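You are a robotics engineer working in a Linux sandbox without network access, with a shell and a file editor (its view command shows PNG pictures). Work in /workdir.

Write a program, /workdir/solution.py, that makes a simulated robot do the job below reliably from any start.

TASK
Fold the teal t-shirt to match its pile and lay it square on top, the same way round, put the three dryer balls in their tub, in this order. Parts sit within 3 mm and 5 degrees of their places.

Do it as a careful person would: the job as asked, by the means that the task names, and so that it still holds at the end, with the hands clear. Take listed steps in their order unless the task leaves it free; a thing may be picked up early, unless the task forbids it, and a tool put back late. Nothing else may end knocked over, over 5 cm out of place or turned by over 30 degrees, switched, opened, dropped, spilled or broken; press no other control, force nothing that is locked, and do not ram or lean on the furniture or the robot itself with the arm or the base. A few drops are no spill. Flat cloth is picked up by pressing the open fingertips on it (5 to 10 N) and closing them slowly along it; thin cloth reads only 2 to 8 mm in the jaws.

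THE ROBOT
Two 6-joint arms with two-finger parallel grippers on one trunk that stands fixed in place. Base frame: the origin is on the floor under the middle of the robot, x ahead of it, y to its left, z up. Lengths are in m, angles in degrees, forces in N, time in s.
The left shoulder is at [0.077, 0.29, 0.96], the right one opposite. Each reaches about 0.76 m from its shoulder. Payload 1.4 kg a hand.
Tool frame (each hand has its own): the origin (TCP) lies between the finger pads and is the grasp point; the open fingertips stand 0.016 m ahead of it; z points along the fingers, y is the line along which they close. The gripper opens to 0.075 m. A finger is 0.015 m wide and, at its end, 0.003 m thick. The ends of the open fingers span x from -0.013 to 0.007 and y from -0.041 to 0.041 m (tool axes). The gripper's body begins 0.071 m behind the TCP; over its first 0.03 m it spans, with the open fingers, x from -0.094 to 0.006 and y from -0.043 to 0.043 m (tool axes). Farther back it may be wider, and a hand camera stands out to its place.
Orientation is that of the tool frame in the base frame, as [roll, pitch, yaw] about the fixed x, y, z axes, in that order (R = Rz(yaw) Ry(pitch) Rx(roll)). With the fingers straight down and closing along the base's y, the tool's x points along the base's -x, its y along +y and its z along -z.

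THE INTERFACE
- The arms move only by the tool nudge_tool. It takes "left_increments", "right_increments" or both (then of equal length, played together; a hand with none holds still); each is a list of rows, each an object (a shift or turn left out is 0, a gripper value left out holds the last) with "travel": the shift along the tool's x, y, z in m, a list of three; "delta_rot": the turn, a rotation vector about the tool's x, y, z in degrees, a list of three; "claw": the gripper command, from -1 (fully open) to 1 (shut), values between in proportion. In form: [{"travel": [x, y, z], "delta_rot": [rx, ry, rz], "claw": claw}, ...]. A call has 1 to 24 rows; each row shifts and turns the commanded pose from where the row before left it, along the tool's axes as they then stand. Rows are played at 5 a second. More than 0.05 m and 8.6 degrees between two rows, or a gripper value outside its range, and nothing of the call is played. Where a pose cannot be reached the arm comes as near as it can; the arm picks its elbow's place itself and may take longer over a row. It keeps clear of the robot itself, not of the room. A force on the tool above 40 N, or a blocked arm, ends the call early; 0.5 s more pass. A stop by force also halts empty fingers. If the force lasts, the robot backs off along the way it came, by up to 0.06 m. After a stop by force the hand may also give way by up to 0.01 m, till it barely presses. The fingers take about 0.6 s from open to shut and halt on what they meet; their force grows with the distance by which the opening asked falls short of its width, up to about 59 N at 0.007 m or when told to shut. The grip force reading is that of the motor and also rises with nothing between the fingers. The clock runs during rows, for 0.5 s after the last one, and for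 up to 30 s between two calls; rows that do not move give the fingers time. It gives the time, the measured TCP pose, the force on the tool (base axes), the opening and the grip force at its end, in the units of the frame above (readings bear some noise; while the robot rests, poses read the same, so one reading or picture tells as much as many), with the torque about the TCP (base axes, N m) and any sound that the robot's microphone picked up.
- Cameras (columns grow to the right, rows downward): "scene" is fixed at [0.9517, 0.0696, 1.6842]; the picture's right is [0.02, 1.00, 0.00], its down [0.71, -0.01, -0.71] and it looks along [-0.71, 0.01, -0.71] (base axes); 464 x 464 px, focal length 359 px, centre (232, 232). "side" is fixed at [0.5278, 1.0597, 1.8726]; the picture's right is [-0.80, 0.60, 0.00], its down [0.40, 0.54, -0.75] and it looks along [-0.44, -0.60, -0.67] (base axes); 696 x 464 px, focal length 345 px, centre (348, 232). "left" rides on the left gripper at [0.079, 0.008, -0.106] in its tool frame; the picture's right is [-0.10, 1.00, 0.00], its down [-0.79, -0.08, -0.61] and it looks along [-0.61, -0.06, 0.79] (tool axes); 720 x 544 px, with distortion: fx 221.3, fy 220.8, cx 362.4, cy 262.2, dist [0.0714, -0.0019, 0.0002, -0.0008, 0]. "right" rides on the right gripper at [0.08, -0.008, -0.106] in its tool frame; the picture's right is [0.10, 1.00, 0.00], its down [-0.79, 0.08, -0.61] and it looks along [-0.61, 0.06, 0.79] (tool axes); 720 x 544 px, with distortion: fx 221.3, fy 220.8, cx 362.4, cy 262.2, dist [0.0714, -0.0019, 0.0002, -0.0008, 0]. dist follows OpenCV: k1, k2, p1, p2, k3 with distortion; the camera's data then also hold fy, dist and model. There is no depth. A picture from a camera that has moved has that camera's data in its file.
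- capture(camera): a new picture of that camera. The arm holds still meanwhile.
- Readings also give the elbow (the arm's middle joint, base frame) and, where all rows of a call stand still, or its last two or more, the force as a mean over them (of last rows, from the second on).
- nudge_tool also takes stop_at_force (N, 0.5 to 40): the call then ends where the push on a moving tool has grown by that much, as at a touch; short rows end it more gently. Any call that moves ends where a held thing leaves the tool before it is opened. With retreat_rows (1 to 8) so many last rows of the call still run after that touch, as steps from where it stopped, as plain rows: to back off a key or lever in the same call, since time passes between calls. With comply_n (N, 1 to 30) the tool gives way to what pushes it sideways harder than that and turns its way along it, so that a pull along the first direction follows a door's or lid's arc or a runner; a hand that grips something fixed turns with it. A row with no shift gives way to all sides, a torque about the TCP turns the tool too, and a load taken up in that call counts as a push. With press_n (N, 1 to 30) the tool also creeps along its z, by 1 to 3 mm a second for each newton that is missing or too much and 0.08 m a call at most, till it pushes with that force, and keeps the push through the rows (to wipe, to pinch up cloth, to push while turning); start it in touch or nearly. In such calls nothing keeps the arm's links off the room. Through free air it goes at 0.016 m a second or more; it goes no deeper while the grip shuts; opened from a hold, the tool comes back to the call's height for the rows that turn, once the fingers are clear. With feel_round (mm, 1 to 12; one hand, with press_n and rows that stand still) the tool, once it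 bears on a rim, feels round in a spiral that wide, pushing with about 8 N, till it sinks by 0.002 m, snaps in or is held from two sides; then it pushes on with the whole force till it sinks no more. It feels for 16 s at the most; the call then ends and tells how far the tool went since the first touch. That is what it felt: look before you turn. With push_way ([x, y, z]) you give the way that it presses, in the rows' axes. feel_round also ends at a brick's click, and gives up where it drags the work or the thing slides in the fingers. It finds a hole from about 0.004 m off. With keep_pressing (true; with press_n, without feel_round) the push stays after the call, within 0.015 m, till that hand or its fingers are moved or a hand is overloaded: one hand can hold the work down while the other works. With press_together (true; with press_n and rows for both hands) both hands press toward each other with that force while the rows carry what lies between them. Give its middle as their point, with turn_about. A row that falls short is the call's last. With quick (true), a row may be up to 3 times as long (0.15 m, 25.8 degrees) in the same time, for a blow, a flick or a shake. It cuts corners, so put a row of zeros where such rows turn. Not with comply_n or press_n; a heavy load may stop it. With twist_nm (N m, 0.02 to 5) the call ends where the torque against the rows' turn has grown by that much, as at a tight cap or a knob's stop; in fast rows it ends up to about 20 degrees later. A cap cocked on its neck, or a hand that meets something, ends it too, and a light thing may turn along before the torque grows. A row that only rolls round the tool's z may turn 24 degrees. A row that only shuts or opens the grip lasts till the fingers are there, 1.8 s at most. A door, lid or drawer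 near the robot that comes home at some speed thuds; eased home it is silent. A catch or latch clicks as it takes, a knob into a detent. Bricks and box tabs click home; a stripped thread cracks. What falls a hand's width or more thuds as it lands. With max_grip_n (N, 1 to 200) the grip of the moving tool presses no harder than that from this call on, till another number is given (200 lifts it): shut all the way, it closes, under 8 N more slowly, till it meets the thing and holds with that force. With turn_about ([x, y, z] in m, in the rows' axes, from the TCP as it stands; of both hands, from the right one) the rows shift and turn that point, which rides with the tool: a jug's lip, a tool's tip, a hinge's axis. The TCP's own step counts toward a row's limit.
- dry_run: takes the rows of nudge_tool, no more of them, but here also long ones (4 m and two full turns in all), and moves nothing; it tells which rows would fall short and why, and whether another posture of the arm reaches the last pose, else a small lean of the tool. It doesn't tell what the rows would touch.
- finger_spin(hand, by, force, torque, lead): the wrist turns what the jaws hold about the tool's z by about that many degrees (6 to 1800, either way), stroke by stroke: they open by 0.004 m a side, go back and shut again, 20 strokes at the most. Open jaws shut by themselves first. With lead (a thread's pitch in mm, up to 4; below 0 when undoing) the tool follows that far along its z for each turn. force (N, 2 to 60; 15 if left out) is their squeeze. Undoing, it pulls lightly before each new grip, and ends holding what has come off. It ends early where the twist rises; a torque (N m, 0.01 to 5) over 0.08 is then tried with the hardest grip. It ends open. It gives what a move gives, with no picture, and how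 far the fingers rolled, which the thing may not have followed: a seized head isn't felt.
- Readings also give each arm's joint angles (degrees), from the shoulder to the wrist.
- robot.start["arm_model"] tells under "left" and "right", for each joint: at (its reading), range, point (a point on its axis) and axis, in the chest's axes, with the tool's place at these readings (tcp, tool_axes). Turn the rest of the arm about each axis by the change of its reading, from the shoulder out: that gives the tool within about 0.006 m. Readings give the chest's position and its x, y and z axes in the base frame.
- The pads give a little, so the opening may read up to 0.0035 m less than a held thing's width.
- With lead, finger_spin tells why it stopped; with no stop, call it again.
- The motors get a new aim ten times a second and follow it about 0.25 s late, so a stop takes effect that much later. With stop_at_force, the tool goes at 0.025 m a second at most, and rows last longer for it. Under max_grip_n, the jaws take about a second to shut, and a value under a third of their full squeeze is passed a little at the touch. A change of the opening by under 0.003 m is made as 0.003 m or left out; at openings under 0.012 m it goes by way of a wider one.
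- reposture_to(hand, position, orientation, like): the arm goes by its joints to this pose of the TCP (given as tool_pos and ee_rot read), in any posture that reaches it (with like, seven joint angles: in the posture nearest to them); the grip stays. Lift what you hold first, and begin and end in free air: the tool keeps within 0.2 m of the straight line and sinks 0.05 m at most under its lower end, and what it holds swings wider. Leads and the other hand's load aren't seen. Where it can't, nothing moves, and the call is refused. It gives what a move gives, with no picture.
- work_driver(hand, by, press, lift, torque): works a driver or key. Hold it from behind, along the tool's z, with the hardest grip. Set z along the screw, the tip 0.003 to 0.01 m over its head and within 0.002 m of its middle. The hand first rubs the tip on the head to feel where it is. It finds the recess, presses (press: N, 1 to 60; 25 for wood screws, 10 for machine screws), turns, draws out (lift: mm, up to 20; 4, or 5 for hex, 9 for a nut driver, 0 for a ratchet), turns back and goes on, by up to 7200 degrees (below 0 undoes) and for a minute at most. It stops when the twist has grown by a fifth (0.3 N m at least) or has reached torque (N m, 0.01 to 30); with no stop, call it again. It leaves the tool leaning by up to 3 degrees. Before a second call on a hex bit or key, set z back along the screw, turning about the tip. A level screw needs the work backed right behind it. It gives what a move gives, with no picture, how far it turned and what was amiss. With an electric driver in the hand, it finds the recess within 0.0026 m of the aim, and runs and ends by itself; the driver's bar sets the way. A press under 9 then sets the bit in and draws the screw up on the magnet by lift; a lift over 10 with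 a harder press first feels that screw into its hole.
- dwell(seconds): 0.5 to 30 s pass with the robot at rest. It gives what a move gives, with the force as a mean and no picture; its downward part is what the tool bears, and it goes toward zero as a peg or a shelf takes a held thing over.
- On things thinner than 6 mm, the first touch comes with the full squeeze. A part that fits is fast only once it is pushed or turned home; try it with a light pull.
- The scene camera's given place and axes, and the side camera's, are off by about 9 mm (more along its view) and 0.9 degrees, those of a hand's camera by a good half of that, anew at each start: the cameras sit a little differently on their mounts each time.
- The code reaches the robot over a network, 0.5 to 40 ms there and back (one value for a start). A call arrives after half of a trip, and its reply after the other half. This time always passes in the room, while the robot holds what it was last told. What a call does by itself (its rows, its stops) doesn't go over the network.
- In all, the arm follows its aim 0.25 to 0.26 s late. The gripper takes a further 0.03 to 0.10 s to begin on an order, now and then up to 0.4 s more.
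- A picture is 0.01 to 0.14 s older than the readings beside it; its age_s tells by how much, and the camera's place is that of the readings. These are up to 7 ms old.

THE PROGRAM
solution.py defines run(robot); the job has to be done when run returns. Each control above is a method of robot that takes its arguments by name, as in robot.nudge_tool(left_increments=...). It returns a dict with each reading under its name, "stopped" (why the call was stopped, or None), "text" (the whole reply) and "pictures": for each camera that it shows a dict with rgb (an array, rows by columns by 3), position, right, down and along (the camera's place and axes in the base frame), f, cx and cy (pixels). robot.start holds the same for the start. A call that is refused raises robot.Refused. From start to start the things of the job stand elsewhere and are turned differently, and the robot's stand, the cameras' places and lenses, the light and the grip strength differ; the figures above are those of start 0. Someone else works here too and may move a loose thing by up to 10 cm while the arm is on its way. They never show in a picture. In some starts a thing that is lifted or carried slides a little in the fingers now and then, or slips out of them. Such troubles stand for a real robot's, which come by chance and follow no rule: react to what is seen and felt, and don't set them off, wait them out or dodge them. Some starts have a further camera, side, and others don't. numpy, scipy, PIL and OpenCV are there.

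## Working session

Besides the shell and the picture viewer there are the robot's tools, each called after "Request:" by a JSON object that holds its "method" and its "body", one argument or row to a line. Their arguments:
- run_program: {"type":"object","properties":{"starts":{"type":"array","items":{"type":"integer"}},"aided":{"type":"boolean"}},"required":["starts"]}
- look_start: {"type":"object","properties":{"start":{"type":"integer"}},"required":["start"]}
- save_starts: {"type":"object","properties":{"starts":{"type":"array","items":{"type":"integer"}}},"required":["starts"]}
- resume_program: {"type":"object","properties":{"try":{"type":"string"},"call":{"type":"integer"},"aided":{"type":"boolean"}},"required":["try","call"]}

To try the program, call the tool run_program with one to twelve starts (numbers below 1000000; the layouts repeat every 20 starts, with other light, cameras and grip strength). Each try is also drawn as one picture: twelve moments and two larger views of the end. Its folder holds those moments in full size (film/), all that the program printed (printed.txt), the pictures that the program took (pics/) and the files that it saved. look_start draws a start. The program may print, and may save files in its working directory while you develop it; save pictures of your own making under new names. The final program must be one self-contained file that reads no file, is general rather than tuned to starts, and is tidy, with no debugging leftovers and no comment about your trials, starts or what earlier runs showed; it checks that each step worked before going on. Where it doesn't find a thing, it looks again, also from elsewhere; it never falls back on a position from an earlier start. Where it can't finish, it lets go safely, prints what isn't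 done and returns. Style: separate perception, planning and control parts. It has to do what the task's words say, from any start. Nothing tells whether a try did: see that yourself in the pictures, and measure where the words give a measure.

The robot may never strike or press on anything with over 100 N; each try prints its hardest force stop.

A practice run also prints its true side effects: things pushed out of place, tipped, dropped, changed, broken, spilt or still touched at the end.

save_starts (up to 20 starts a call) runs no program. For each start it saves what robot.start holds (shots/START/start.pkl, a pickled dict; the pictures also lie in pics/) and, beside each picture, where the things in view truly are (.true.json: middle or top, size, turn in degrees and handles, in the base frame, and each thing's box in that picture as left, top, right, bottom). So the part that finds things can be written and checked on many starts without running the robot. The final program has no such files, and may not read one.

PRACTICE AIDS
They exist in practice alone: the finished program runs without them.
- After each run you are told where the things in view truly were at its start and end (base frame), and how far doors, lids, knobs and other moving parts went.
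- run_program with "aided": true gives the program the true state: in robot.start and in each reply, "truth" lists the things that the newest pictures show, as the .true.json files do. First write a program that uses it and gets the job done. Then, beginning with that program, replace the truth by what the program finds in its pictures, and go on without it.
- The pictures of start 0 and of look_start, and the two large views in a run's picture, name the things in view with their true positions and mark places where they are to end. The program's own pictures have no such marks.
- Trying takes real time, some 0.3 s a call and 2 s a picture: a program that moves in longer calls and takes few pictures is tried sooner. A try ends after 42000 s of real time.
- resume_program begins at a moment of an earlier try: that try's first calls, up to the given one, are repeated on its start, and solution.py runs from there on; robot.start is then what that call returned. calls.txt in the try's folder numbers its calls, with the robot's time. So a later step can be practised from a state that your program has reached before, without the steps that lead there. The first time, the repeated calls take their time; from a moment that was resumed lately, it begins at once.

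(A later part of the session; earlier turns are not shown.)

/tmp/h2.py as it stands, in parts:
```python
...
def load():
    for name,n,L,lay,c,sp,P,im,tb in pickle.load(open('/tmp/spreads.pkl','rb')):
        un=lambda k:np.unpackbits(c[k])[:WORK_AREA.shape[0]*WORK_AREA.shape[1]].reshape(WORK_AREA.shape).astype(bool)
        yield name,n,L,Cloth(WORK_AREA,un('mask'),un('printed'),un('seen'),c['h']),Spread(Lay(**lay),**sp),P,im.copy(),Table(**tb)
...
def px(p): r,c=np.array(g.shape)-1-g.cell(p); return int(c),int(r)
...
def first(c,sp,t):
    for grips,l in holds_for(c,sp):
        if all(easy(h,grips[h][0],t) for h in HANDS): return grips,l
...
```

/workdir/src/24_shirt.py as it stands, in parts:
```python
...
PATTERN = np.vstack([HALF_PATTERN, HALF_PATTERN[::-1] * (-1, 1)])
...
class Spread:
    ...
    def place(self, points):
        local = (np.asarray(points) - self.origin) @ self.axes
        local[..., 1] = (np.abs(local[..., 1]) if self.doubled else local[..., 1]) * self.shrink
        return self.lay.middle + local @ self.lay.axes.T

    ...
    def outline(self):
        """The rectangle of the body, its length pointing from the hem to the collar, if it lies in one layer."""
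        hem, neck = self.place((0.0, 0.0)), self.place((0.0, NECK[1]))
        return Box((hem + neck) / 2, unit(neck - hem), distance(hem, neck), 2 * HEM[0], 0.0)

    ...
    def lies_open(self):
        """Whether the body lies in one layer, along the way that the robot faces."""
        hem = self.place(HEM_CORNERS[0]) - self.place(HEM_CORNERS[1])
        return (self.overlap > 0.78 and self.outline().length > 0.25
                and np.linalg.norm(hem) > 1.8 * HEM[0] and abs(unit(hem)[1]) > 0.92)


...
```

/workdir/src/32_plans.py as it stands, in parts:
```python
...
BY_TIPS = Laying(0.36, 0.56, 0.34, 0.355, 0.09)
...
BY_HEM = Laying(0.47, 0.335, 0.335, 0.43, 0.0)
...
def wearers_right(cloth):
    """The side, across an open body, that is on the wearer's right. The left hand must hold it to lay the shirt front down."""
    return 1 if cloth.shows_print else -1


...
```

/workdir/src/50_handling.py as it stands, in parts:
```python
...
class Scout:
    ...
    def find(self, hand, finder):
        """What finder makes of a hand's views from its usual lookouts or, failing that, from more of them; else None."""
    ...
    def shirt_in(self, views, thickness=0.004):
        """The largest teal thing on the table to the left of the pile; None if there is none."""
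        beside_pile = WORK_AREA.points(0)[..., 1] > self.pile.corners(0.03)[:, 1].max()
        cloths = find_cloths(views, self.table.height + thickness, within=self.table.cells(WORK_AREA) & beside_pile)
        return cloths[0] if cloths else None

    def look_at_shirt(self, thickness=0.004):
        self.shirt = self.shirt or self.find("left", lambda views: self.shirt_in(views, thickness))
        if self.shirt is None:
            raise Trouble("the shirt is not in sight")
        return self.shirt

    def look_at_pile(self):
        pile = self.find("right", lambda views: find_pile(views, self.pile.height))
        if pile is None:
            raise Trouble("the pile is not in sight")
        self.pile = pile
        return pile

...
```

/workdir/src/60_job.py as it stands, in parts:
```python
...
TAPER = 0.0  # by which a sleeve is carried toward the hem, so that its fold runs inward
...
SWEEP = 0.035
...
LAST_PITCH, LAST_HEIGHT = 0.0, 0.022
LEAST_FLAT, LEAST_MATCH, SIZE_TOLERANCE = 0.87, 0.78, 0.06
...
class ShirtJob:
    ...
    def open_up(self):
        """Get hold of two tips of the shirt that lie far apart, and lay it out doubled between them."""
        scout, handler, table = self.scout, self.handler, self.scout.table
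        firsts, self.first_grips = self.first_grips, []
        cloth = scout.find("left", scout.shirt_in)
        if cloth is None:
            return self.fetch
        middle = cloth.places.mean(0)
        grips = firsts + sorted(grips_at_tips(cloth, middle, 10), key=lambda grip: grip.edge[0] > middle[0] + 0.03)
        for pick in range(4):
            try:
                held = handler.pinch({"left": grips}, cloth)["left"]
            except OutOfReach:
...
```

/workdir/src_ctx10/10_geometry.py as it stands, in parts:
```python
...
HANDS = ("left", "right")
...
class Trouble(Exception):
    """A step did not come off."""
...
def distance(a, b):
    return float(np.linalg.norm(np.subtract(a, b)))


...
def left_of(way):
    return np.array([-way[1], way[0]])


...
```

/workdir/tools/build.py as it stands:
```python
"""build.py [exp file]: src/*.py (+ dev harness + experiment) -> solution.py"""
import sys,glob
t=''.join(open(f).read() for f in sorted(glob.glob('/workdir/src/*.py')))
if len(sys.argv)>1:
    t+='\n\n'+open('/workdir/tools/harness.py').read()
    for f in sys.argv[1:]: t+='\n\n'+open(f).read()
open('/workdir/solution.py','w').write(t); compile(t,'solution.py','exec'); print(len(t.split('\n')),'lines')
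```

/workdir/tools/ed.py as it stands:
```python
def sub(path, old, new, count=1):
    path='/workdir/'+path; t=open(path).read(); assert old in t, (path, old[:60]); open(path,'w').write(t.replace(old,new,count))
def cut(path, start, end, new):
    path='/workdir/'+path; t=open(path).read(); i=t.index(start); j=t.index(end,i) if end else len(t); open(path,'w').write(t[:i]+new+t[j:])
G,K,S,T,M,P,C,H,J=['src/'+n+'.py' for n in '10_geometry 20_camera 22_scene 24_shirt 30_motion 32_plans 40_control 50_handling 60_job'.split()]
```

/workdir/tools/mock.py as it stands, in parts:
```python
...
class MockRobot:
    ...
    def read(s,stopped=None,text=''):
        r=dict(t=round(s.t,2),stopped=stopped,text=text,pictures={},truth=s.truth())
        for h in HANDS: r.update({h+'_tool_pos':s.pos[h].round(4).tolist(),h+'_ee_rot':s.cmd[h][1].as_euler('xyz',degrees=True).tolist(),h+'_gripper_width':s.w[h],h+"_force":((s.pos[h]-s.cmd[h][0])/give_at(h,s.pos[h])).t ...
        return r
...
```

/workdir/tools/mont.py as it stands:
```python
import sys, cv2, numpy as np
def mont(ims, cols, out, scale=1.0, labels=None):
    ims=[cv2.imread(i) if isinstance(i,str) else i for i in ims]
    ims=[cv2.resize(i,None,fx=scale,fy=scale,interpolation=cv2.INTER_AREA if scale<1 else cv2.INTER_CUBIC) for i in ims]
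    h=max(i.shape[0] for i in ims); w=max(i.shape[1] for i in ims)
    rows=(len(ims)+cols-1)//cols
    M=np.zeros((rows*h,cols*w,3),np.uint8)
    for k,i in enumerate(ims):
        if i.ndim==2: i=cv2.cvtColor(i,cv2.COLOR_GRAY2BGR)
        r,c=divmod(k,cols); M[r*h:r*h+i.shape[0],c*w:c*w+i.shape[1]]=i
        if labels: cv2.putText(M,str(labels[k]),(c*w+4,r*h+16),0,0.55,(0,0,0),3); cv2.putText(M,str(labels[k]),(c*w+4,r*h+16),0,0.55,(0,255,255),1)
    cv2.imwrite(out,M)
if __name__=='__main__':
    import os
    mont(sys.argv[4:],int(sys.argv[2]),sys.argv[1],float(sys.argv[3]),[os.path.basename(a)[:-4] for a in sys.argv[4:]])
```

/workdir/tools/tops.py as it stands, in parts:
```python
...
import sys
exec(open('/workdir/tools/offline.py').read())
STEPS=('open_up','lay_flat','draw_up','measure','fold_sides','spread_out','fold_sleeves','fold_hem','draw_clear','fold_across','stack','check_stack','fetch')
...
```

```bash
cd /workdir; cat > /tmp/e2.py <<'EOF'
exec(open('/workdir/tools/ed.py').read())
cut(H,'    def look_at_shirt(','    def look_at_pile','''    def sight_shirt(self, thickness=0.004):
        self.shirt = self.shirt or self.find("left", lambda views: self.shirt_in(views, thickness))
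        return self.shirt

    def look_at_shirt(self, thickness=0.004):
        if self.sight_shirt(thickness) is None:
            raise Trouble("the shirt is not in sight")
        return self.shirt

''')
sub(J,'cloth = scout.find("left", scout.shirt_in)','cloth = scout.sight_shirt()')
EOF
python /tmp/e2.py; cat /tmp/h3.py; cat /tmp/h1.py; head -30 tools/offline.py; cat tools/cache.sh
```

```text
import sys; A=sys.argv; sys.argv=A[:1]
exec(open('/tmp/h2.py').read())
R={}
for name,n,L,c,sp,P,im,t in load():
    rim=c.rim; far=[rim[np.abs(rim[:,1]-sp.lay.middle[1]-y)<0.01][:,0].max(initial=0) for y in np.arange(-0.1,0.11,0.02)]
    R.setdefault(L[3],[]).append(np.median(far)-sp.lay.middle[0])
for k,v in R.items(): print(k,len(v),np.round(np.quantile(v,[.05,.25,.5,.75,.95]),3))
import glob
rows=[]
for d in glob.glob('runs/015_*')+glob.glob('runs/013_*'):
    E=[]; f=open(d+'/log.pkl','rb')
    while True:
        try: E.append(pickle.load(f))
        except Exception: break
    for i,e in enumerate(E):
        if e['name']=='nudge_tool' and 'press' in e['stack'] and not(E[i-1]['name']=='nudge_tool' and 'press' in E[i-1]['stack']):
            j=i
            while j+1<len(E) and 'press' in E[j+1]['stack']: j+=1
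            if j+1>=len(E): continue
            for h in HANDS:
                if h+'_increments' not in e['args']: continue
                b=[x for x in E[:i] if 'left_tool_pos' in x][-1]
                if h+'_tool_pos' not in b: continue
                p0=np.array(b[h+'_tool_pos']); Rr=Rotation.from_euler('xyz',b[h+'_ee_rot'],degrees=True); p=p0.copy(); Rc=Rr
                for k in range(i,j+1):
                    for r in E[k]['args'].get(h+'_increments',[]): p=p+Rc.apply(r['travel']); Rc=Rc*Rotation.from_rotvec(r['delta_rot'],degrees=True)
                o=unit(p[:2]-SHOULDER[h][:2]); q=np.array(E[j][h+'_tool_pos']); q2=np.array(E[j+1][h+'_tool_pos'])
                dr=(Rotation.from_euler('xyz',E[j][h+'_ee_rot'],degrees=True)*Rc.inv()).as_rotvec(degrees=True)@np.r_[-left_of(o),0]
                rows.append((distance(p[:2],SHOULDER[h][:2]),q[2]-p[2],(q-p)[:2]@o,(q-p)[:2]@left_of(o),(q2-q)[:2]@o,dr,E[j][h+'_force'][2]-b[h+'_force'][2],E[j+1]['t']-E[j]['t'],j-i))
rows=np.array(rows)
print('r n depth slide sd ratio side during_close dlean force closetime extra')
for a in np.arange(0.15,0.66,0.05):
    m=rows[(rows[:,0]>=a)&(rows[:,0]<a+0.05)]
    if len(m): print('%.2f'%(a+.025),len(m),np.round([np.median(m[:,1]),np.median(m[:,2]),m[:,2].std(),np.median(m[:,2]/m[:,1]),m[:,3].std(),np.median(m[:,4])],4),np.round([np.median(m[:,5]),np.median(m[:,6]),np.median(m[:,7]),m[:,8].mean()],1))
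__name__='x'
exec(open('/workdir/tools/tops.py').read())
import glob,re,ast
out=[]
for d in sorted(glob.glob('runs/013_*'))+sorted(glob.glob('runs/015_*'))+sorted(glob.glob('runs/010_*')):
    N=open(d+'/notes.txt').read().split('\n')
    tb=ast.literal_eval(re.search(r'\[0\.7.*?\]\]',N[1]).group(0)); table=Table(tb[0],tb[1],tb[2],tb[3],np.array(tb[4]))
    V=cached(d); W=[v for v in V if 'find' in v.stack and v.hand=='left' and 'spread_out' in v.stack]
    for a,b in zip(W[::2],W[1::2]):
        if b.n-a.n>3: continue
        H=[l for l in N if '  hung' in l and int(l.split()[0])<a.n+1]
        if not H: continue
        m=re.search(r'hung (\[[^\]]*\]) \[([0-9.]+)',H[-1]); L=ast.literal_eval(m.group(1)); span=float(m.group(2))
        lay=Lay(np.array([table.near+L[3],table.right+L[2]]),span,-AHEAD)
        c=find_cloths([a,b],table.height+0.004,within=table.cells(WORK_AREA)&(WORK_AREA.points(0)[...,1]>-0.22))[0]
        sp=find_spread(c,lay); im=top([a,b],shirt_truth(b),Grid((0.14,-0.12),(0.74,0.62),0.002))
        out.append((d[5:].replace('start',''),a.n,L,vars(lay),dict(mask=np.packbits(c.mask),printed=np.packbits(c.printed),seen=np.packbits(c.seen),h=c.height),{k:v for k,v in vars(sp).items() if k!='lay'},shirt_truth(b),im,vars(table)))
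pickle.dump(out,open('/tmp/spreads.pkl','wb')); print(len(out))
"offline access to logged runs, with the current src"
import sys,glob,pickle,os,time; sys.path.insert(0,'/workdir/tools')
exec(compile(''.join(open(f).read() for f in sorted(glob.glob('/workdir/src/*.py'))),'src','exec'))
from mont import mont
np.set_printoptions(precision=3,suppress=True,linewidth=200)
def load(d):
    L=[]; f=open(d+'/log.pkl','rb')
    while True:
        try: L.append(pickle.load(f))
        except Exception: return L
def raw_views(d,hand=None):
    out=[]; last=None; F=iter(sorted([f for f in glob.glob(d+'/pics/*.png') if '/000_' not in f],key=lambda f:int(os.path.basename(f).split('_')[0])))
    for e in load(d):
        if e['name']=='capture': f=next(F)
        if 'left_tool_pos' in e: last=e
        if e['name']=='capture' and e['args']['camera'] in HANDS and hand in(None,e['args']['camera']):
            h=e['args']['camera']; pic=dict(e['cam'],rgb=cv2.imread(f)[:,:,::-1])
            v=View(pic,np.array(last[h+'_tool_pos']),Rotation.from_euler('xyz',last[h+'_ee_rot'],degrees=True),last[h+'_gripper_width']); v.hand=h; v.n=e['n']; v.stack=e['stack']; v.truth=e.get('truth'); out.append(v)
    return out
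def views(d,ncal=4):
    eyes=Eyes(None,None); V=raw_views(d)
    for h in HANDS:
        W=[v for v in V if v.hand==h]; eyes.calibrate(h,W[:ncal])
        for v in W[ncal:]:
            v.correct(eyes.mount_error[h],find_tilt(v,Rotation.from_rotvec(eyes.arm_swing(h,v).apply(eyes.usual_tilt[h])),4.0))
    return V
def show(rgb): return np.ascontiguousarray(rgb[::-1,::-1,::-1] if rgb.ndim==3 else (rgb[::-1,::-1]*255).astype(np.uint8))

def views005(st):
    d=f'/workdir/runs/005_start{st}/'; eyes=Eyes(None,None); V=[]
ls -d runs/$1_start* | OMP_NUM_THREADS=1 xargs -P2 -I{} python -c "
import sys; __name__='x'; exec(open('/workdir/tools/tops.py').read()); cached('{}')"
```

```bash
cd /workdir; sed -i 's/lay=Lay(np.array(\[table.near+L\[3\],/lay=Lay(np.array([table.near+L[3]+0.025,/' /tmp/h1.py; time OMP_NUM_THREADS=1 python /tmp/h1.py; python /tmp/h2.py go
```

```text
139
4
real	1m9.520s
user	1m5.529s
sys	0m2.388s
```

View /workdir/view/a.png

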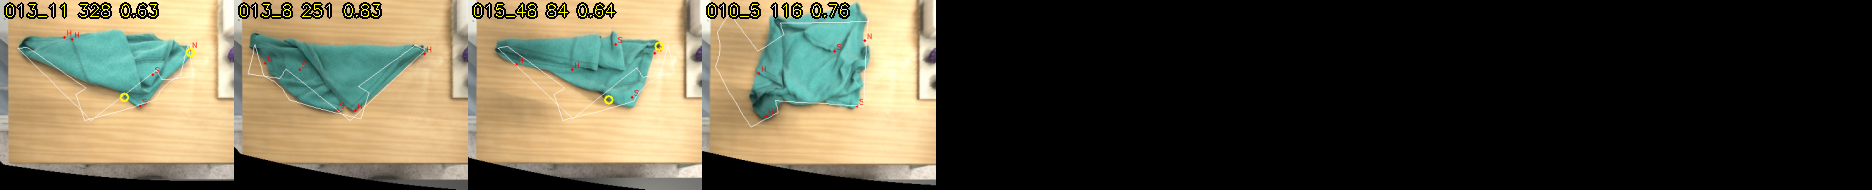

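```bash
cd /workdir; cat > /tmp/h4.py <<'EOF'
import sys; sys.argv=sys.argv[:1]
exec(open('/tmp/h2.py').read())
ims=[];T=[];cnt={}
for name,n,L,c,sp,P,im,t in load():
    if sp.lies_open() and wearers_right(c)*left_of(sp.outline().way)[1]<0: cnt['parity']=cnt.get('parity',0)+1; continue
    f=first(c,sp,t)
    if not f: continue
    kind='HH' if f[1]==BY_HEM else 'HT' if f[1]==BY_TIPS else 'SS'
    dH=[min(distance(f[0][h][0].edge,p[:2]) for p in P[:2]) for h in HANDS]
    ok=max(dH)<0.05 if kind=='HH' else min(dH)<0.05 if kind=='HT' else min(dH)>0.05
    cnt[kind,ok]=cnt.get((kind,ok),0)+1
    if not ok or sp.overlap<0.76:
        cv2.polylines(im,[np.array([px(p) for p in sp.place(np.vstack([np.linspace(a,b,8) for a,b in zip(PATTERN,np.roll(PATTERN,-1,0))]))])],True,(255,255,255),1)
        for h in HANDS: cv2.circle(im,px(f[0][h][0].edge),6,(0,255,255),2)
        ims.append(im); T.append(f'{name} {kind} {sp.overlap:.2f} {int(ok)}')
print(cnt,len(ims)); mont(ims,7,'view/a.png',0.7,T)
EOF
python /tmp/h4.py
```

```text
{('SS', True): 66, 'parity': 11, ('HH', False): 3, ('HH', True): 37, ('SS', False): 6, ('HT', True): 10, ('HT', False): 2} 13
```

View /workdir/view/a.png

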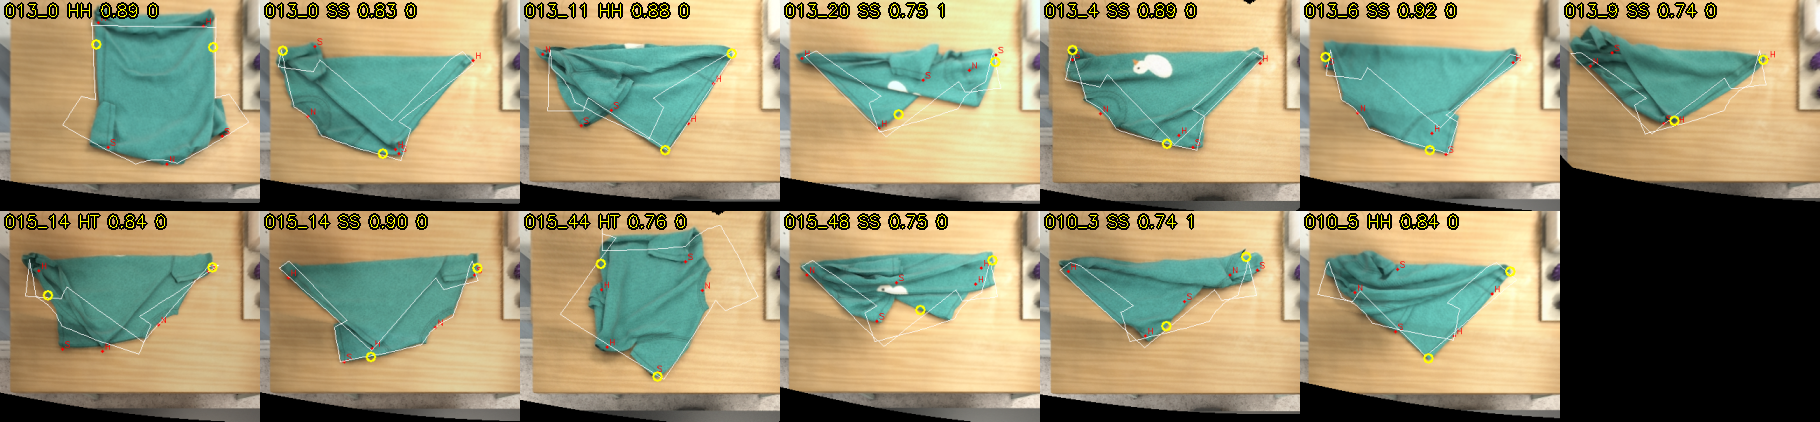

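```bash
cd /workdir; cat > /tmp/q1.py <<'EOF'
exec(open('/workdir/tools/offline.py').read())
import collections
for d,lo,hi in (('runs/015_start49',254,260),('runs/015_start12',255,262)):
    E=load(d); t=0
    for e in E:
        if 't' in e:
            if lo<=e.get('n',0)<=hi: print(e['n'],e['name'],e['stack'][-5:],round(e['t']-t,2),round(e['real']),{k:(len(v) if isinstance(v,list) else v) for k,v in e['args'].items()},e['text'][:200].replace('\n',' '))
            t=e['t']
tot=collections.Counter(); real=collections.Counter(); cnt=collections.Counter()
for d in glob.glob('runs/015_*'):
    t=0
    for e in load(d)[1:]:
        st=[s for s in e['stack'] if s not in('call','send','new','move','<genexpr>','<lambda>')]
        k=(e['name'],)+tuple(st[-2:]); 
        if 't' in e: tot[k]+=e['t']-t; t=e['t']
        real[k]+=e['real']; cnt[k]+=1
for k,v in real.most_common(28): print(k,cnt[k],'sim/call %.1f'%(tot[k]/cnt[k]),'real/call %.0f'%(v/cnt[k]),'%.1f%%'%(100*v/sum(real.values())))
EOF
python /tmp/q1.py
```

```text
256 nudge_tool ['new', 'press', 'move', 'send', 'call'] 2.0 76 {'left_increments': 7, 'right_increments': 7} t: 212.1 left_tool_pos: [0.2639, 0.3841, 0.758] left_ee_rot: [-174.5, 11.9, 98.6] left_force: [-2.3, -1.0, 9.3] left_moment: [-0.06, -0.38, -0.08] left_gripper_width: 0.0441 left_finger_force: 0.1 lef
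257 nudge_tool ['new', 'pinch', 'grip', 'send', 'call'] 5.5 409 {'left_increments': 1, 'right_increments': 1} t: 217.6 left_tool_pos: [0.2769, 0.3871, 0.757] left_ee_rot: [-177.0, 11.6, 97.7] left_force: [-0.3, -0.2, 7.5] left_mean force: [-0.46, -0.54, 7.39] left_moment: [-0.01, -0.19, -0.03] left_gripper_wi
259 nudge_tool ['new', 'carry', 'move', 'send', 'call'] 2.3 139 {'left_increments': 9, 'right_increments': 9} t: 219.9 left_tool_pos: [0.2726, 0.3928, 1.0108] left_ee_rot: [174.1, 23.0, 105.6] left_force: [4.0, 3.5, 2.5] left_moment: [0.02, 0.11, -0.05] left_gripper_width: 0.0023 left_finger_force: 51.4 left_
259 nudge_tool ['new', 'let_go', 'grip', 'send', 'call'] 5.7 427 {'left_increments': 1, 'right_increments': 1} t: 229.6 left_tool_pos: [0.4971, 0.3568, 0.7889] left_ee_rot: [-180.0, 24.1, 92.3] left_force: [-2.3, -0.1, -0.3] left_mean force: [-2.65, -0.32, 0.52] left_moment: [0.02, 0.06, -0.01] left_gripper_wi
260 nudge_tool ['new', 'let_go', 'move', 'send', 'call'] 0.9 65 {'left_increments': 2, 'right_increments': 2} t: 230.5 left_tool_pos: [0.4979, 0.3709, 0.8173] left_ee_rot: [-179.4, 24.3, 92.5] left_force: [4.2, 0.6, -2.9] left_moment: [-0.03, -0.08, 0.06] left_gripper_width: 0.0304 left_finger_force: 0.0 left
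261 nudge_tool ['let_go', 'rise', 'move', 'send', 'call'] 1.2 67 {'left_increments': 3, 'right_increments': 3, 'quick': True} t: 231.7 left_tool_pos: [0.4997, 0.3708, 0.9476] left_ee_rot: [176.2, 23.5, 90.6] left_force: [12.5, 4.0, 2.4] left_moment: [-0.15, 0.09, -0.07] left_gripper_width: 0.0304 left_finger_force: 0.1 left_
262 nudge_tool ['go', 'swing_to', 'move', 'send', 'call'] 1.5 23 {'right_increments': 5, 'quick': True} t: 233.2 left_tool_pos: [0.499, 0.3713, 0.9472] left_ee_rot: [176.2, 23.5, 90.6] left_force: [-0.6, 0.7, -1.0] left_moment: [-0.07, 0.01, -0.02] left_gripper_width: 0.0304 left_finger_force: 0.1 left_
('nudge_tool', 'hang', 'carry') 216 sim/call 1.1 real/call 59 13.8%
('nudge_tool', 'pinch', 'grip') 130 sim/call 1.5 real/call 94 13.2%
('nudge_tool', 'lay_out', 'carry') 85 sim/call 2.9 real/call 140 12.8%
('nudge_tool', 'pinch', 'press') 178 sim/call 1.7 real/call 67 12.8%
('nudge_tool', 'trail_out', 'carry') 59 sim/call 3.7 real/call 169 10.7%
('nudge_tool', 'let_go', 'grip') 90 sim/call 1.3 real/call 66 6.4%
('dwell', 'shoot', 'settle') 432 sim/call 1.0 real/call 12 5.8%
('nudge_tool', 'go', 'swing_to') 335 sim/call 1.2 real/call 11 3.8%
('nudge_tool', 'fold_sleeve', 'carry') 31 sim/call 2.0 real/call 101 3.4%
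('nudge_tool', 'pinch', 'approach') 161 sim/call 2.0 real/call 14 2.4%
('nudge_tool', 'let_go', 'rise') 90 sim/call 1.2 real/call 25 2.4%
('nudge_tool', 'fold_hem', 'carry') 13 sim/call 2.2 real/call 143 2.0%
('nudge_tool', 'fold_across', 'carry') 8 sim/call 3.0 real/call 221 1.9%
('nudge_tool', 'lay_out', 'let_go') 39 sim/call 1.0 real/call 44 1.8%
('capture', 'look', 'shoot') 446 sim/call 0.0 real/call 2 1.0%
('nudge_tool', 'pinch', 'rise') 12 sim/call 0.9 real/call 60 0.8%
('dry_run', 'carry', 'can_go') 393 sim/call 0.0 real/call 2 0.8%
('nudge_tool', 'stack', 'carry') 2 sim/call 4.1 real/call 343 0.7%
('nudge_tool', 'fold_hem', 'let_go') 13 sim/call 1.0 real/call 51 0.7%
('nudge_tool', 'fold_across', 'pinch') 6 sim/call 1.1 real/call 71 0.5%
('capture', 'lay_out', 'shots') 168 sim/call 0.0 real/call 2 0.5%
('dry_run', 'choose_grip', 'can_go') 196 sim/call 0.0 real/call 2 0.4%
('nudge_tool', 'survey', 'feel_heights') 90 sim/call 1.0 real/call 4 0.4%
('nudge_tool', 'fold_across', 'let_go') 4 sim/call 0.9 real/call 64 0.3%
('capture', 'open_up', 'shots') 32 sim/call 0.0 real/call 4 0.1%
('capture', 'calibrate', 'shoot') 48 sim/call 0.0 real/call 2 0.1%
('nudge_tool', 'open_up', 'pinch') 2 sim/call 0.9 real/call 44 0.1%
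('capture', 'fold_across', 'shots') 24 sim/call 0.0 real/call 3 0.1%
```

```bash
cd /workdir; cat > /tmp/q2.py <<'EOF'
exec(open('/workdir/tools/offline.py').read())
for d in sorted(glob.glob('runs/015_*')):
    t=0
    for e in load(d)[1:]:
        if 't' in e:
            rows=max([len(v) for v in e['args'].values() if isinstance(v,list)]+[0])
            if e['t']-t>rows*0.2+2.4 and e['name']=='nudge_tool': print(d[-2:],e['n'],e['stack'][-6:-2],round(e['t']-t,1),rows,round(e['real']),[l[:150] for l in e['text'].split('\n') if not l.startswith(('left_','right_','t:','chest','truth'))][:2], [(e[h+'_gripper_width']) for h in HANDS], round(distance(e['left_tool_pos'],e['right_tool_pos']),3))
            t=e['t']
EOF
python /tmp/q2.py | cut -c1-420
```

```text
12 115 ['lay_out', 'new', 'let_go', 'grip'] 6.1 1 141 ["left joints allow a turn about the tool's z of: [20.0, -20.0]", "right joints allow a turn about the tool's z of: [20.0, -20.0]"] [0.0301, 0.0304] 0.331
12 245 ['fold_across', 'new', 'pinch', 'grip'] 5.6 1 550 ["left joints allow a turn about the tool's z of: [10.0, -240.0]", "right joints allow a turn about the tool's z of: [50.0, -50.0]"] [0.0044, 0.0051] 0.127
12 259 ['fold_across', 'new', 'let_go', 'grip'] 5.7 1 427 ["left joints allow a turn about the tool's z of: [10.0, -220.0]", "right joints allow a turn about the tool's z of: [30.0, -80.0]"] [0.0304, 0.0297] 0.138
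14 214 ['spread_out', 'new', 'pinch', 'grip'] 5.5 1 397 ["left joints allow a turn about the tool's z of: [50.0, -200.0]", "right joints allow a turn about the tool's z of: [70.0, -40.0]"] [0.0019, 0.0057] 0.359
15 100 ['spread_out', 'new', 'pinch', 'grip'] 5.5 1 298 ["left joints allow a turn about the tool's z of: [200.0, -50.0]", "right joints allow a turn about the tool's z of: [70.0, -30.0]"] [0.002, 0.0066] 0.363
15 274 ['fold_across', 'new', 'pinch', 'grip'] 5.5 1 343 ["left joints allow a turn about the tool's z of: [30.0, -220.0]", "right joints allow a turn about the tool's z of: [150.0, -90.0]"] [0.0032, 0.0] 0.151
46 271 ['fold_across', 'new', 'pinch', 'grip'] 5.5 1 425 ["left joints allow a turn about the tool's z of: [30.0, -220.0]", "right joints allow a turn about the tool's z of: [150.0, -90.0]"] [0.0024, 0.0051] 0.133
47 136 ['spread_out', 'new', 'pinch', 'grip'] 5.5 1 324 ["left joints allow a turn about the tool's z of: [120.0, -120.0]", "right joints allow a turn about the tool's z of: [190.0, -50.0]"] [0.0027, 0.0029] 0.314
48 250 ['spread_out', 'new', 'pinch', 'grip'] 5.5 1 335 ["left joints allow a turn about the tool's z of: [40.0, -210.0]", "right joints allow a turn about the tool's z of: [70.0, -160.0]"] [0.004, 0.0029] 0.368
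49 257 ['fold_across', 'new', 'pinch', 'grip'] 5.5 1 409 ["left joints allow a turn about the tool's z of: [10.0, -230.0]", "right joints allow a turn about the tool's z of: [140.0, -100.0]"] [0.0042, 0.0044] 0.127
51 168 ['spread_out', 'new', 'pinch', 'grip'] 5.5 1 340 ["left joints allow a turn about the tool's z of: [200.0, -40.0]", "right joints allow a turn about the tool's z of: [70.0, -30.0]"] [0.0022, 0.0043] 0.371
```

```bash
cd /workdir; cat > exp/v4.py <<'EOF'
MINUTES=178
ORDER=[60,61,62,63,64,65,68,69,70,72,74,75]
def VARIANTS(n):
    k=ORDER.index(n) if n in ORDER else n%12
    a,b,c=k%2,k//2%2,k//4%2
    return dict(LEAST_MATCH=0.68,SIZE_TOLERANCE=0.09,TAPER=(0.0,-0.06)[a],SWEEP=(0.035,0.0)[b],LAST_PITCH=(0.0,15.0)[a^c])
EOF
cat tools/mockrun.py | head -40; (STATE=flat OMP_NUM_THREADS=1 timeout 500 python tools/mockrun.py v4,c2 0 & STATE=hem OMP_NUM_THREADS=1 timeout 500 python tools/mockrun.py v4,c2 2; wait) 2>&1 | tail; for n in 0 2; do cut -c1-200 /tmp/mock/m_start$n/notes.txt | grep -E '==|PRINT|drawn|Trace|Error|held' | head -40; done
```

```text
"mockrun.py exp|final N [N..]: run on the mock, film in view/m<N>.png"
import sys,os
exec(open('/workdir/tools/offline.py').read()); exec(open('/workdir/tools/mock.py').read()); exec(open('/workdir/tools/harness.py').read())
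find_tilt=lambda v,g,d:Rotation.identity()
for _f in sys.argv[1].split(','):
    if _f!='final': exec(compile(open(f'/workdir/exp/{_f}.py').read(),_f,'exec'))
if os.environ.get('STATE','heap')!='heap':
    _ou=ShirtJob.open_up; ShirtJob.open_up=lambda s:s.measure if s.starts==1 else None
if os.environ.get('STATE')=='packet': ShirtJob.open_up=lambda s:s.stack if s.starts==1 else None; BallJob.run=lambda s:0
if os.environ.get('STATE')=='hem':
    def open_up(s):
        s.lay=Lay(np.array([0.66,0.245]),0.39,-AHEAD); return s.spread_out if s.starts==1 else None
    ShirtJob.open_up=open_up
for n in map(int,sys.argv[2:]):
    d=f'/tmp/mock/m_start{n}'; os.makedirs(d,exist_ok=True); os.chdir(d); t=time.time()
    r=MockRobot(n,os.environ.get('STATE','heap'),[float(x) for x in os.environ.get('SLIPS','').split()])
    moves=[]; _m=Arms.move
    def rec(s,paths,*a,**k): moves.append(({h:[(np.array(q[0]).tolist(),q[1].as_quat().tolist()) if isinstance(q,tuple) else q.tolist() for q in p] for h,p in paths.items()},a,k,sys._getframe(2).f_code.co_name)); return _m(s,paths,*a,**k)
    Arms.move=rec; run(r); Arms.move=_m; r.snap('end'); pickle.dump(moves,open('moves.pkl','wb'))
    print(n,'real %.0f sim %.0f awake %.0f'%(time.time()-t,r.t,r.awake),r.warn)
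    if os.path.exists('notes.txt'): os.system("grep -A14 -E 'Traceback' notes.txt; grep PRINT notes.txt")
    mont([f for f,_ in r.film],6,f'/workdir/view/m{n}.png',0.45,[l for _,l in r.film])
52 t=40 PRINT starting over: the shirt would come to lie front up
125 t=94 PRINT Done: the shirt lies on its pile and the balls are in their tub.
min 0
2 real 9 sim 94 awake 13 []
228 t=184 PRINT Done: the shirt lies on its pile and the balls are in their tub.
min 0
0 real 20 sim 184 awake 52 []
15 t=10 == open_up min 0 ([[688, 407, 742], [664, 52, 742], [304, -12, 742], [340, 519, 742], [215, 261, 742]], 0.75)
15 t=10 == measure min 0 ([[688, 407, 742], [664, 52, 742], [304, -12, 742], [340, 519, 742], [215, 261, 742]], 0.75)
22 t=14 == fold_sleeves min 0 ([[688, 407, 742], [664, 52, 742], [304, -12, 742], [340, 519, 742], [215, 261, 742]], 0.75)
28 t=20   held {'left': [0.307, -0.004]} [(0.004, 0, 0)] ([[688, 407, 742], [664, 52, 742], [307, -6, 742], [338, 519, 742], [224, 258, 742]], 0.75)
49 t=36   held {'left': [0.337, 0.51]} [(0.004, 0, 0)] ([[689, 407, 742], [663, 52, 742], [418, 192, 742], [337, 514, 742], [267, 263, 743]], 0.75)
57 t=44 == fold_hem min 0 ([[683, 333, 742], [663, 52, 742], [418, 192, 742], [337, 222, 742], [267, 262, 742]], 0.75)
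69 t=53   held {'left': [0.586, 0.066]} [(0.004, 33, -7)] ([[683, 333, 742], [666, 54, 742], [418, 192, 742], [337, 222, 742], [267, 262, 742]], 0.75)
85 t=67   held {'left': [0.601, 0.353]} [(0.004, 24, 0)] ([[661, 329, 742], [611, 159, 742], [433, 183, 742], [350, 216, 742], [271, 263, 742]], 0.75)
95 t=74 == draw_clear min 0 ([[630, 320, 742], [611, 159, 742], [434, 182, 742], [350, 216, 742], [278, 266, 742]], 0.75)
95 t=74 == fold_across min 0 ([[630, 320, 742], [611, 159, 742], [434, 182, 742], [350, 216, 742], [278, 266, 742]], 0.75)
105 t=83   held {'left': [0.264, 0.297], 'right': [0.296, 0.14]} [(0.004, 24, -90), (0.004, 24, 82)] ([[629, 320, 742], [608, 160, 742], [423, 173, 742], [340, 207, 742], [288, 282, 742]], 0.75)
115 t=93 == stack min 0 ([[424, 304, 742], [341, 131, 742], [475, 169, 742], [440, 277, 742], [508, 264, 742]], 0.75)
139 t=111   held {'left': [0.293, 0.275], 'right': [0.302, 0.117]} [(0.004, 24, -90), (0.004, 24, 82)] ([[420, 300, 742], [331, 132, 742], [476, 143, 742], [434, 275, 742], [503, 262, 748]], 0.75)
149 t=126 == check_stack min 0 ([[402, -332, 783], [286, -430, 783], [468, -467, 783], [390, -365, 783], [430, -333, 783]], 0.75)
156 t=131 == balls [{'name': 'teal t-shirt', 'own_corners': [[0.402, -0.332, 0.783], [0.286, -0.43, 0.783], [0.468, -0.467, 0.783], [0.39, -0.365, 0.783]], 'neck': [0.43, -0.333, 0.783], 'centre': [0.
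228 t=184 PRINT Done: the shirt lies on its pile and the balls are in their tub.
15 t=10 == open_up min 0 ([[278, 432, 742], [263, 77, 742], [614, -26, 742], [636, 505, 742], [733, 235, 742]], 0.75)
15 t=10 == spread_out min 0 ([[278, 432, 742], [263, 77, 742], [614, -26, 742], [636, 505, 742], [733, 235, 742]], 0.75)
32 t=23   held {'left': [0.281, 0.413], 'right': [0.263, 0.097]} [(0.004, 0, 38), (0.004, 0, -233)] ([[281, 413, 742], [267, 93, 742], [603, -26, 742], [626, 506, 742], [723, 235, 742]], 0.75)
45 t=36 == measure min 0 ([[641, 421, 742], [646, 108, 742], [311, 124, 742], [276, 378, 742], [342, 276, 751]], 0.75)
52 t=40 == spread_out min 0 ([[641, 421, 742], [646, 108, 742], [311, 124, 742], [276, 378, 742], [342, 276, 751]], 0.75)
52 t=40 PRINT starting over: the shirt would come to lie front up
52 t=40 == open_up min 0 ([[641, 421, 742], [646, 108, 742], [311, 124, 742], [276, 378, 742], [342, 276, 751]], 0.75)
52 t=40 == balls [{'name': 'teal t-shirt', 'own_corners': [[0.641, 0.421, 0.742], [0.646, 0.108, 0.742], [0.311, 0.124, 0.742], [0.276, 0.378, 0.742]], 'neck': [0.342, 0.276, 0.751], 'centre': [0.444,
125 t=94 PRINT Done: the shirt lies on its pile and the balls are in their tub.
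```

```bash
cd /workdir; echo "EDGE_ROOM=0.08" > exp/x.py; STATE=flat OMP_NUM_THREADS=1 timeout 500 python tools/mockrun.py x,v4,c2 0 2>&1 | tail -5; cut -c1-260 /tmp/mock/m_start0/notes.txt | awk '/== draw_clear/{f=1} f' | head -16; python tools/build.py exp/v4.py exp/c2.py
```

```text
250 t=202 PRINT Done: the shirt lies on its pile and the balls are in their tub.
min 0
0 real 21 sim 202 awake 52 []
95 t=74 == draw_clear min 0 ([[630, 320, 742], [611, 159, 742], [434, 182, 742], [350, 216, 742], [278, 266, 742]], 0.75)
95 t=74   body Box([0.444, 0.246] hd 178.0 L 0.475 W 0.356) shoulders [0.119, 0.094]
95 t=74   strip Box([0.456, 0.212] hd 177.9 L 0.420 W 0.246) match 0.80
95 t=74   box Box([0.456, 0.212] hd 177.9 L 0.420 W 0.246) match 0.80 length 0.417
98 t=78   pressed [('left', 6.8, [0.0, 0.0, 0.023], 0.741)]
100 t=80   drawn [[0.546, 0.209], [0.999, -0.037], 0.059] [0.605, 0.207, 0.861] ([[630, 320, 742], [611, 159, 742], [434, 182, 742], [350, 216, 742], [278, 266, 742]], 0.75)
106 t=83   body Box([0.444, 0.246] hd 178.0 L 0.475 W 0.356) shoulders [0.119, 0.094]
106 t=83   strip Box([0.456, 0.212] hd 177.9 L 0.420 W 0.246) match 0.80
106 t=83   box Box([0.456, 0.212] hd 177.9 L 0.420 W 0.246) match 0.80 length 0.417
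109 t=87   pressed [('left', 6.8, [0.0, 0.0, 0.023], 0.741)]
111 t=90   drawn [[0.546, 0.209], [0.999, -0.037], 0.059] [0.605, 0.207, 0.861] ([[630, 320, 742], [611, 159, 742], [434, 182, 742], [350, 216, 742], [278, 266, 742]], 0.75)
111 t=90 == fold_across min 0 ([[630, 320, 742], [611, 159, 742], [434, 182, 742], [350, 216, 742], [278, 266, 742]], 0.75)
117 t=92   body Box([0.444, 0.246] hd 178.0 L 0.475 W 0.356) shoulders [0.119, 0.094]
117 t=92   strip Box([0.456, 0.212] hd 177.9 L 0.420 W 0.246) match 0.80
117 t=92   box Box([0.456, 0.212] hd 177.9 L 0.420 W 0.246) match 0.80 length 0.417
123 t=97   closer [0.258, 0.298] [-0.0, 0.0] slant -0.0 lean 24
1995 lines
```

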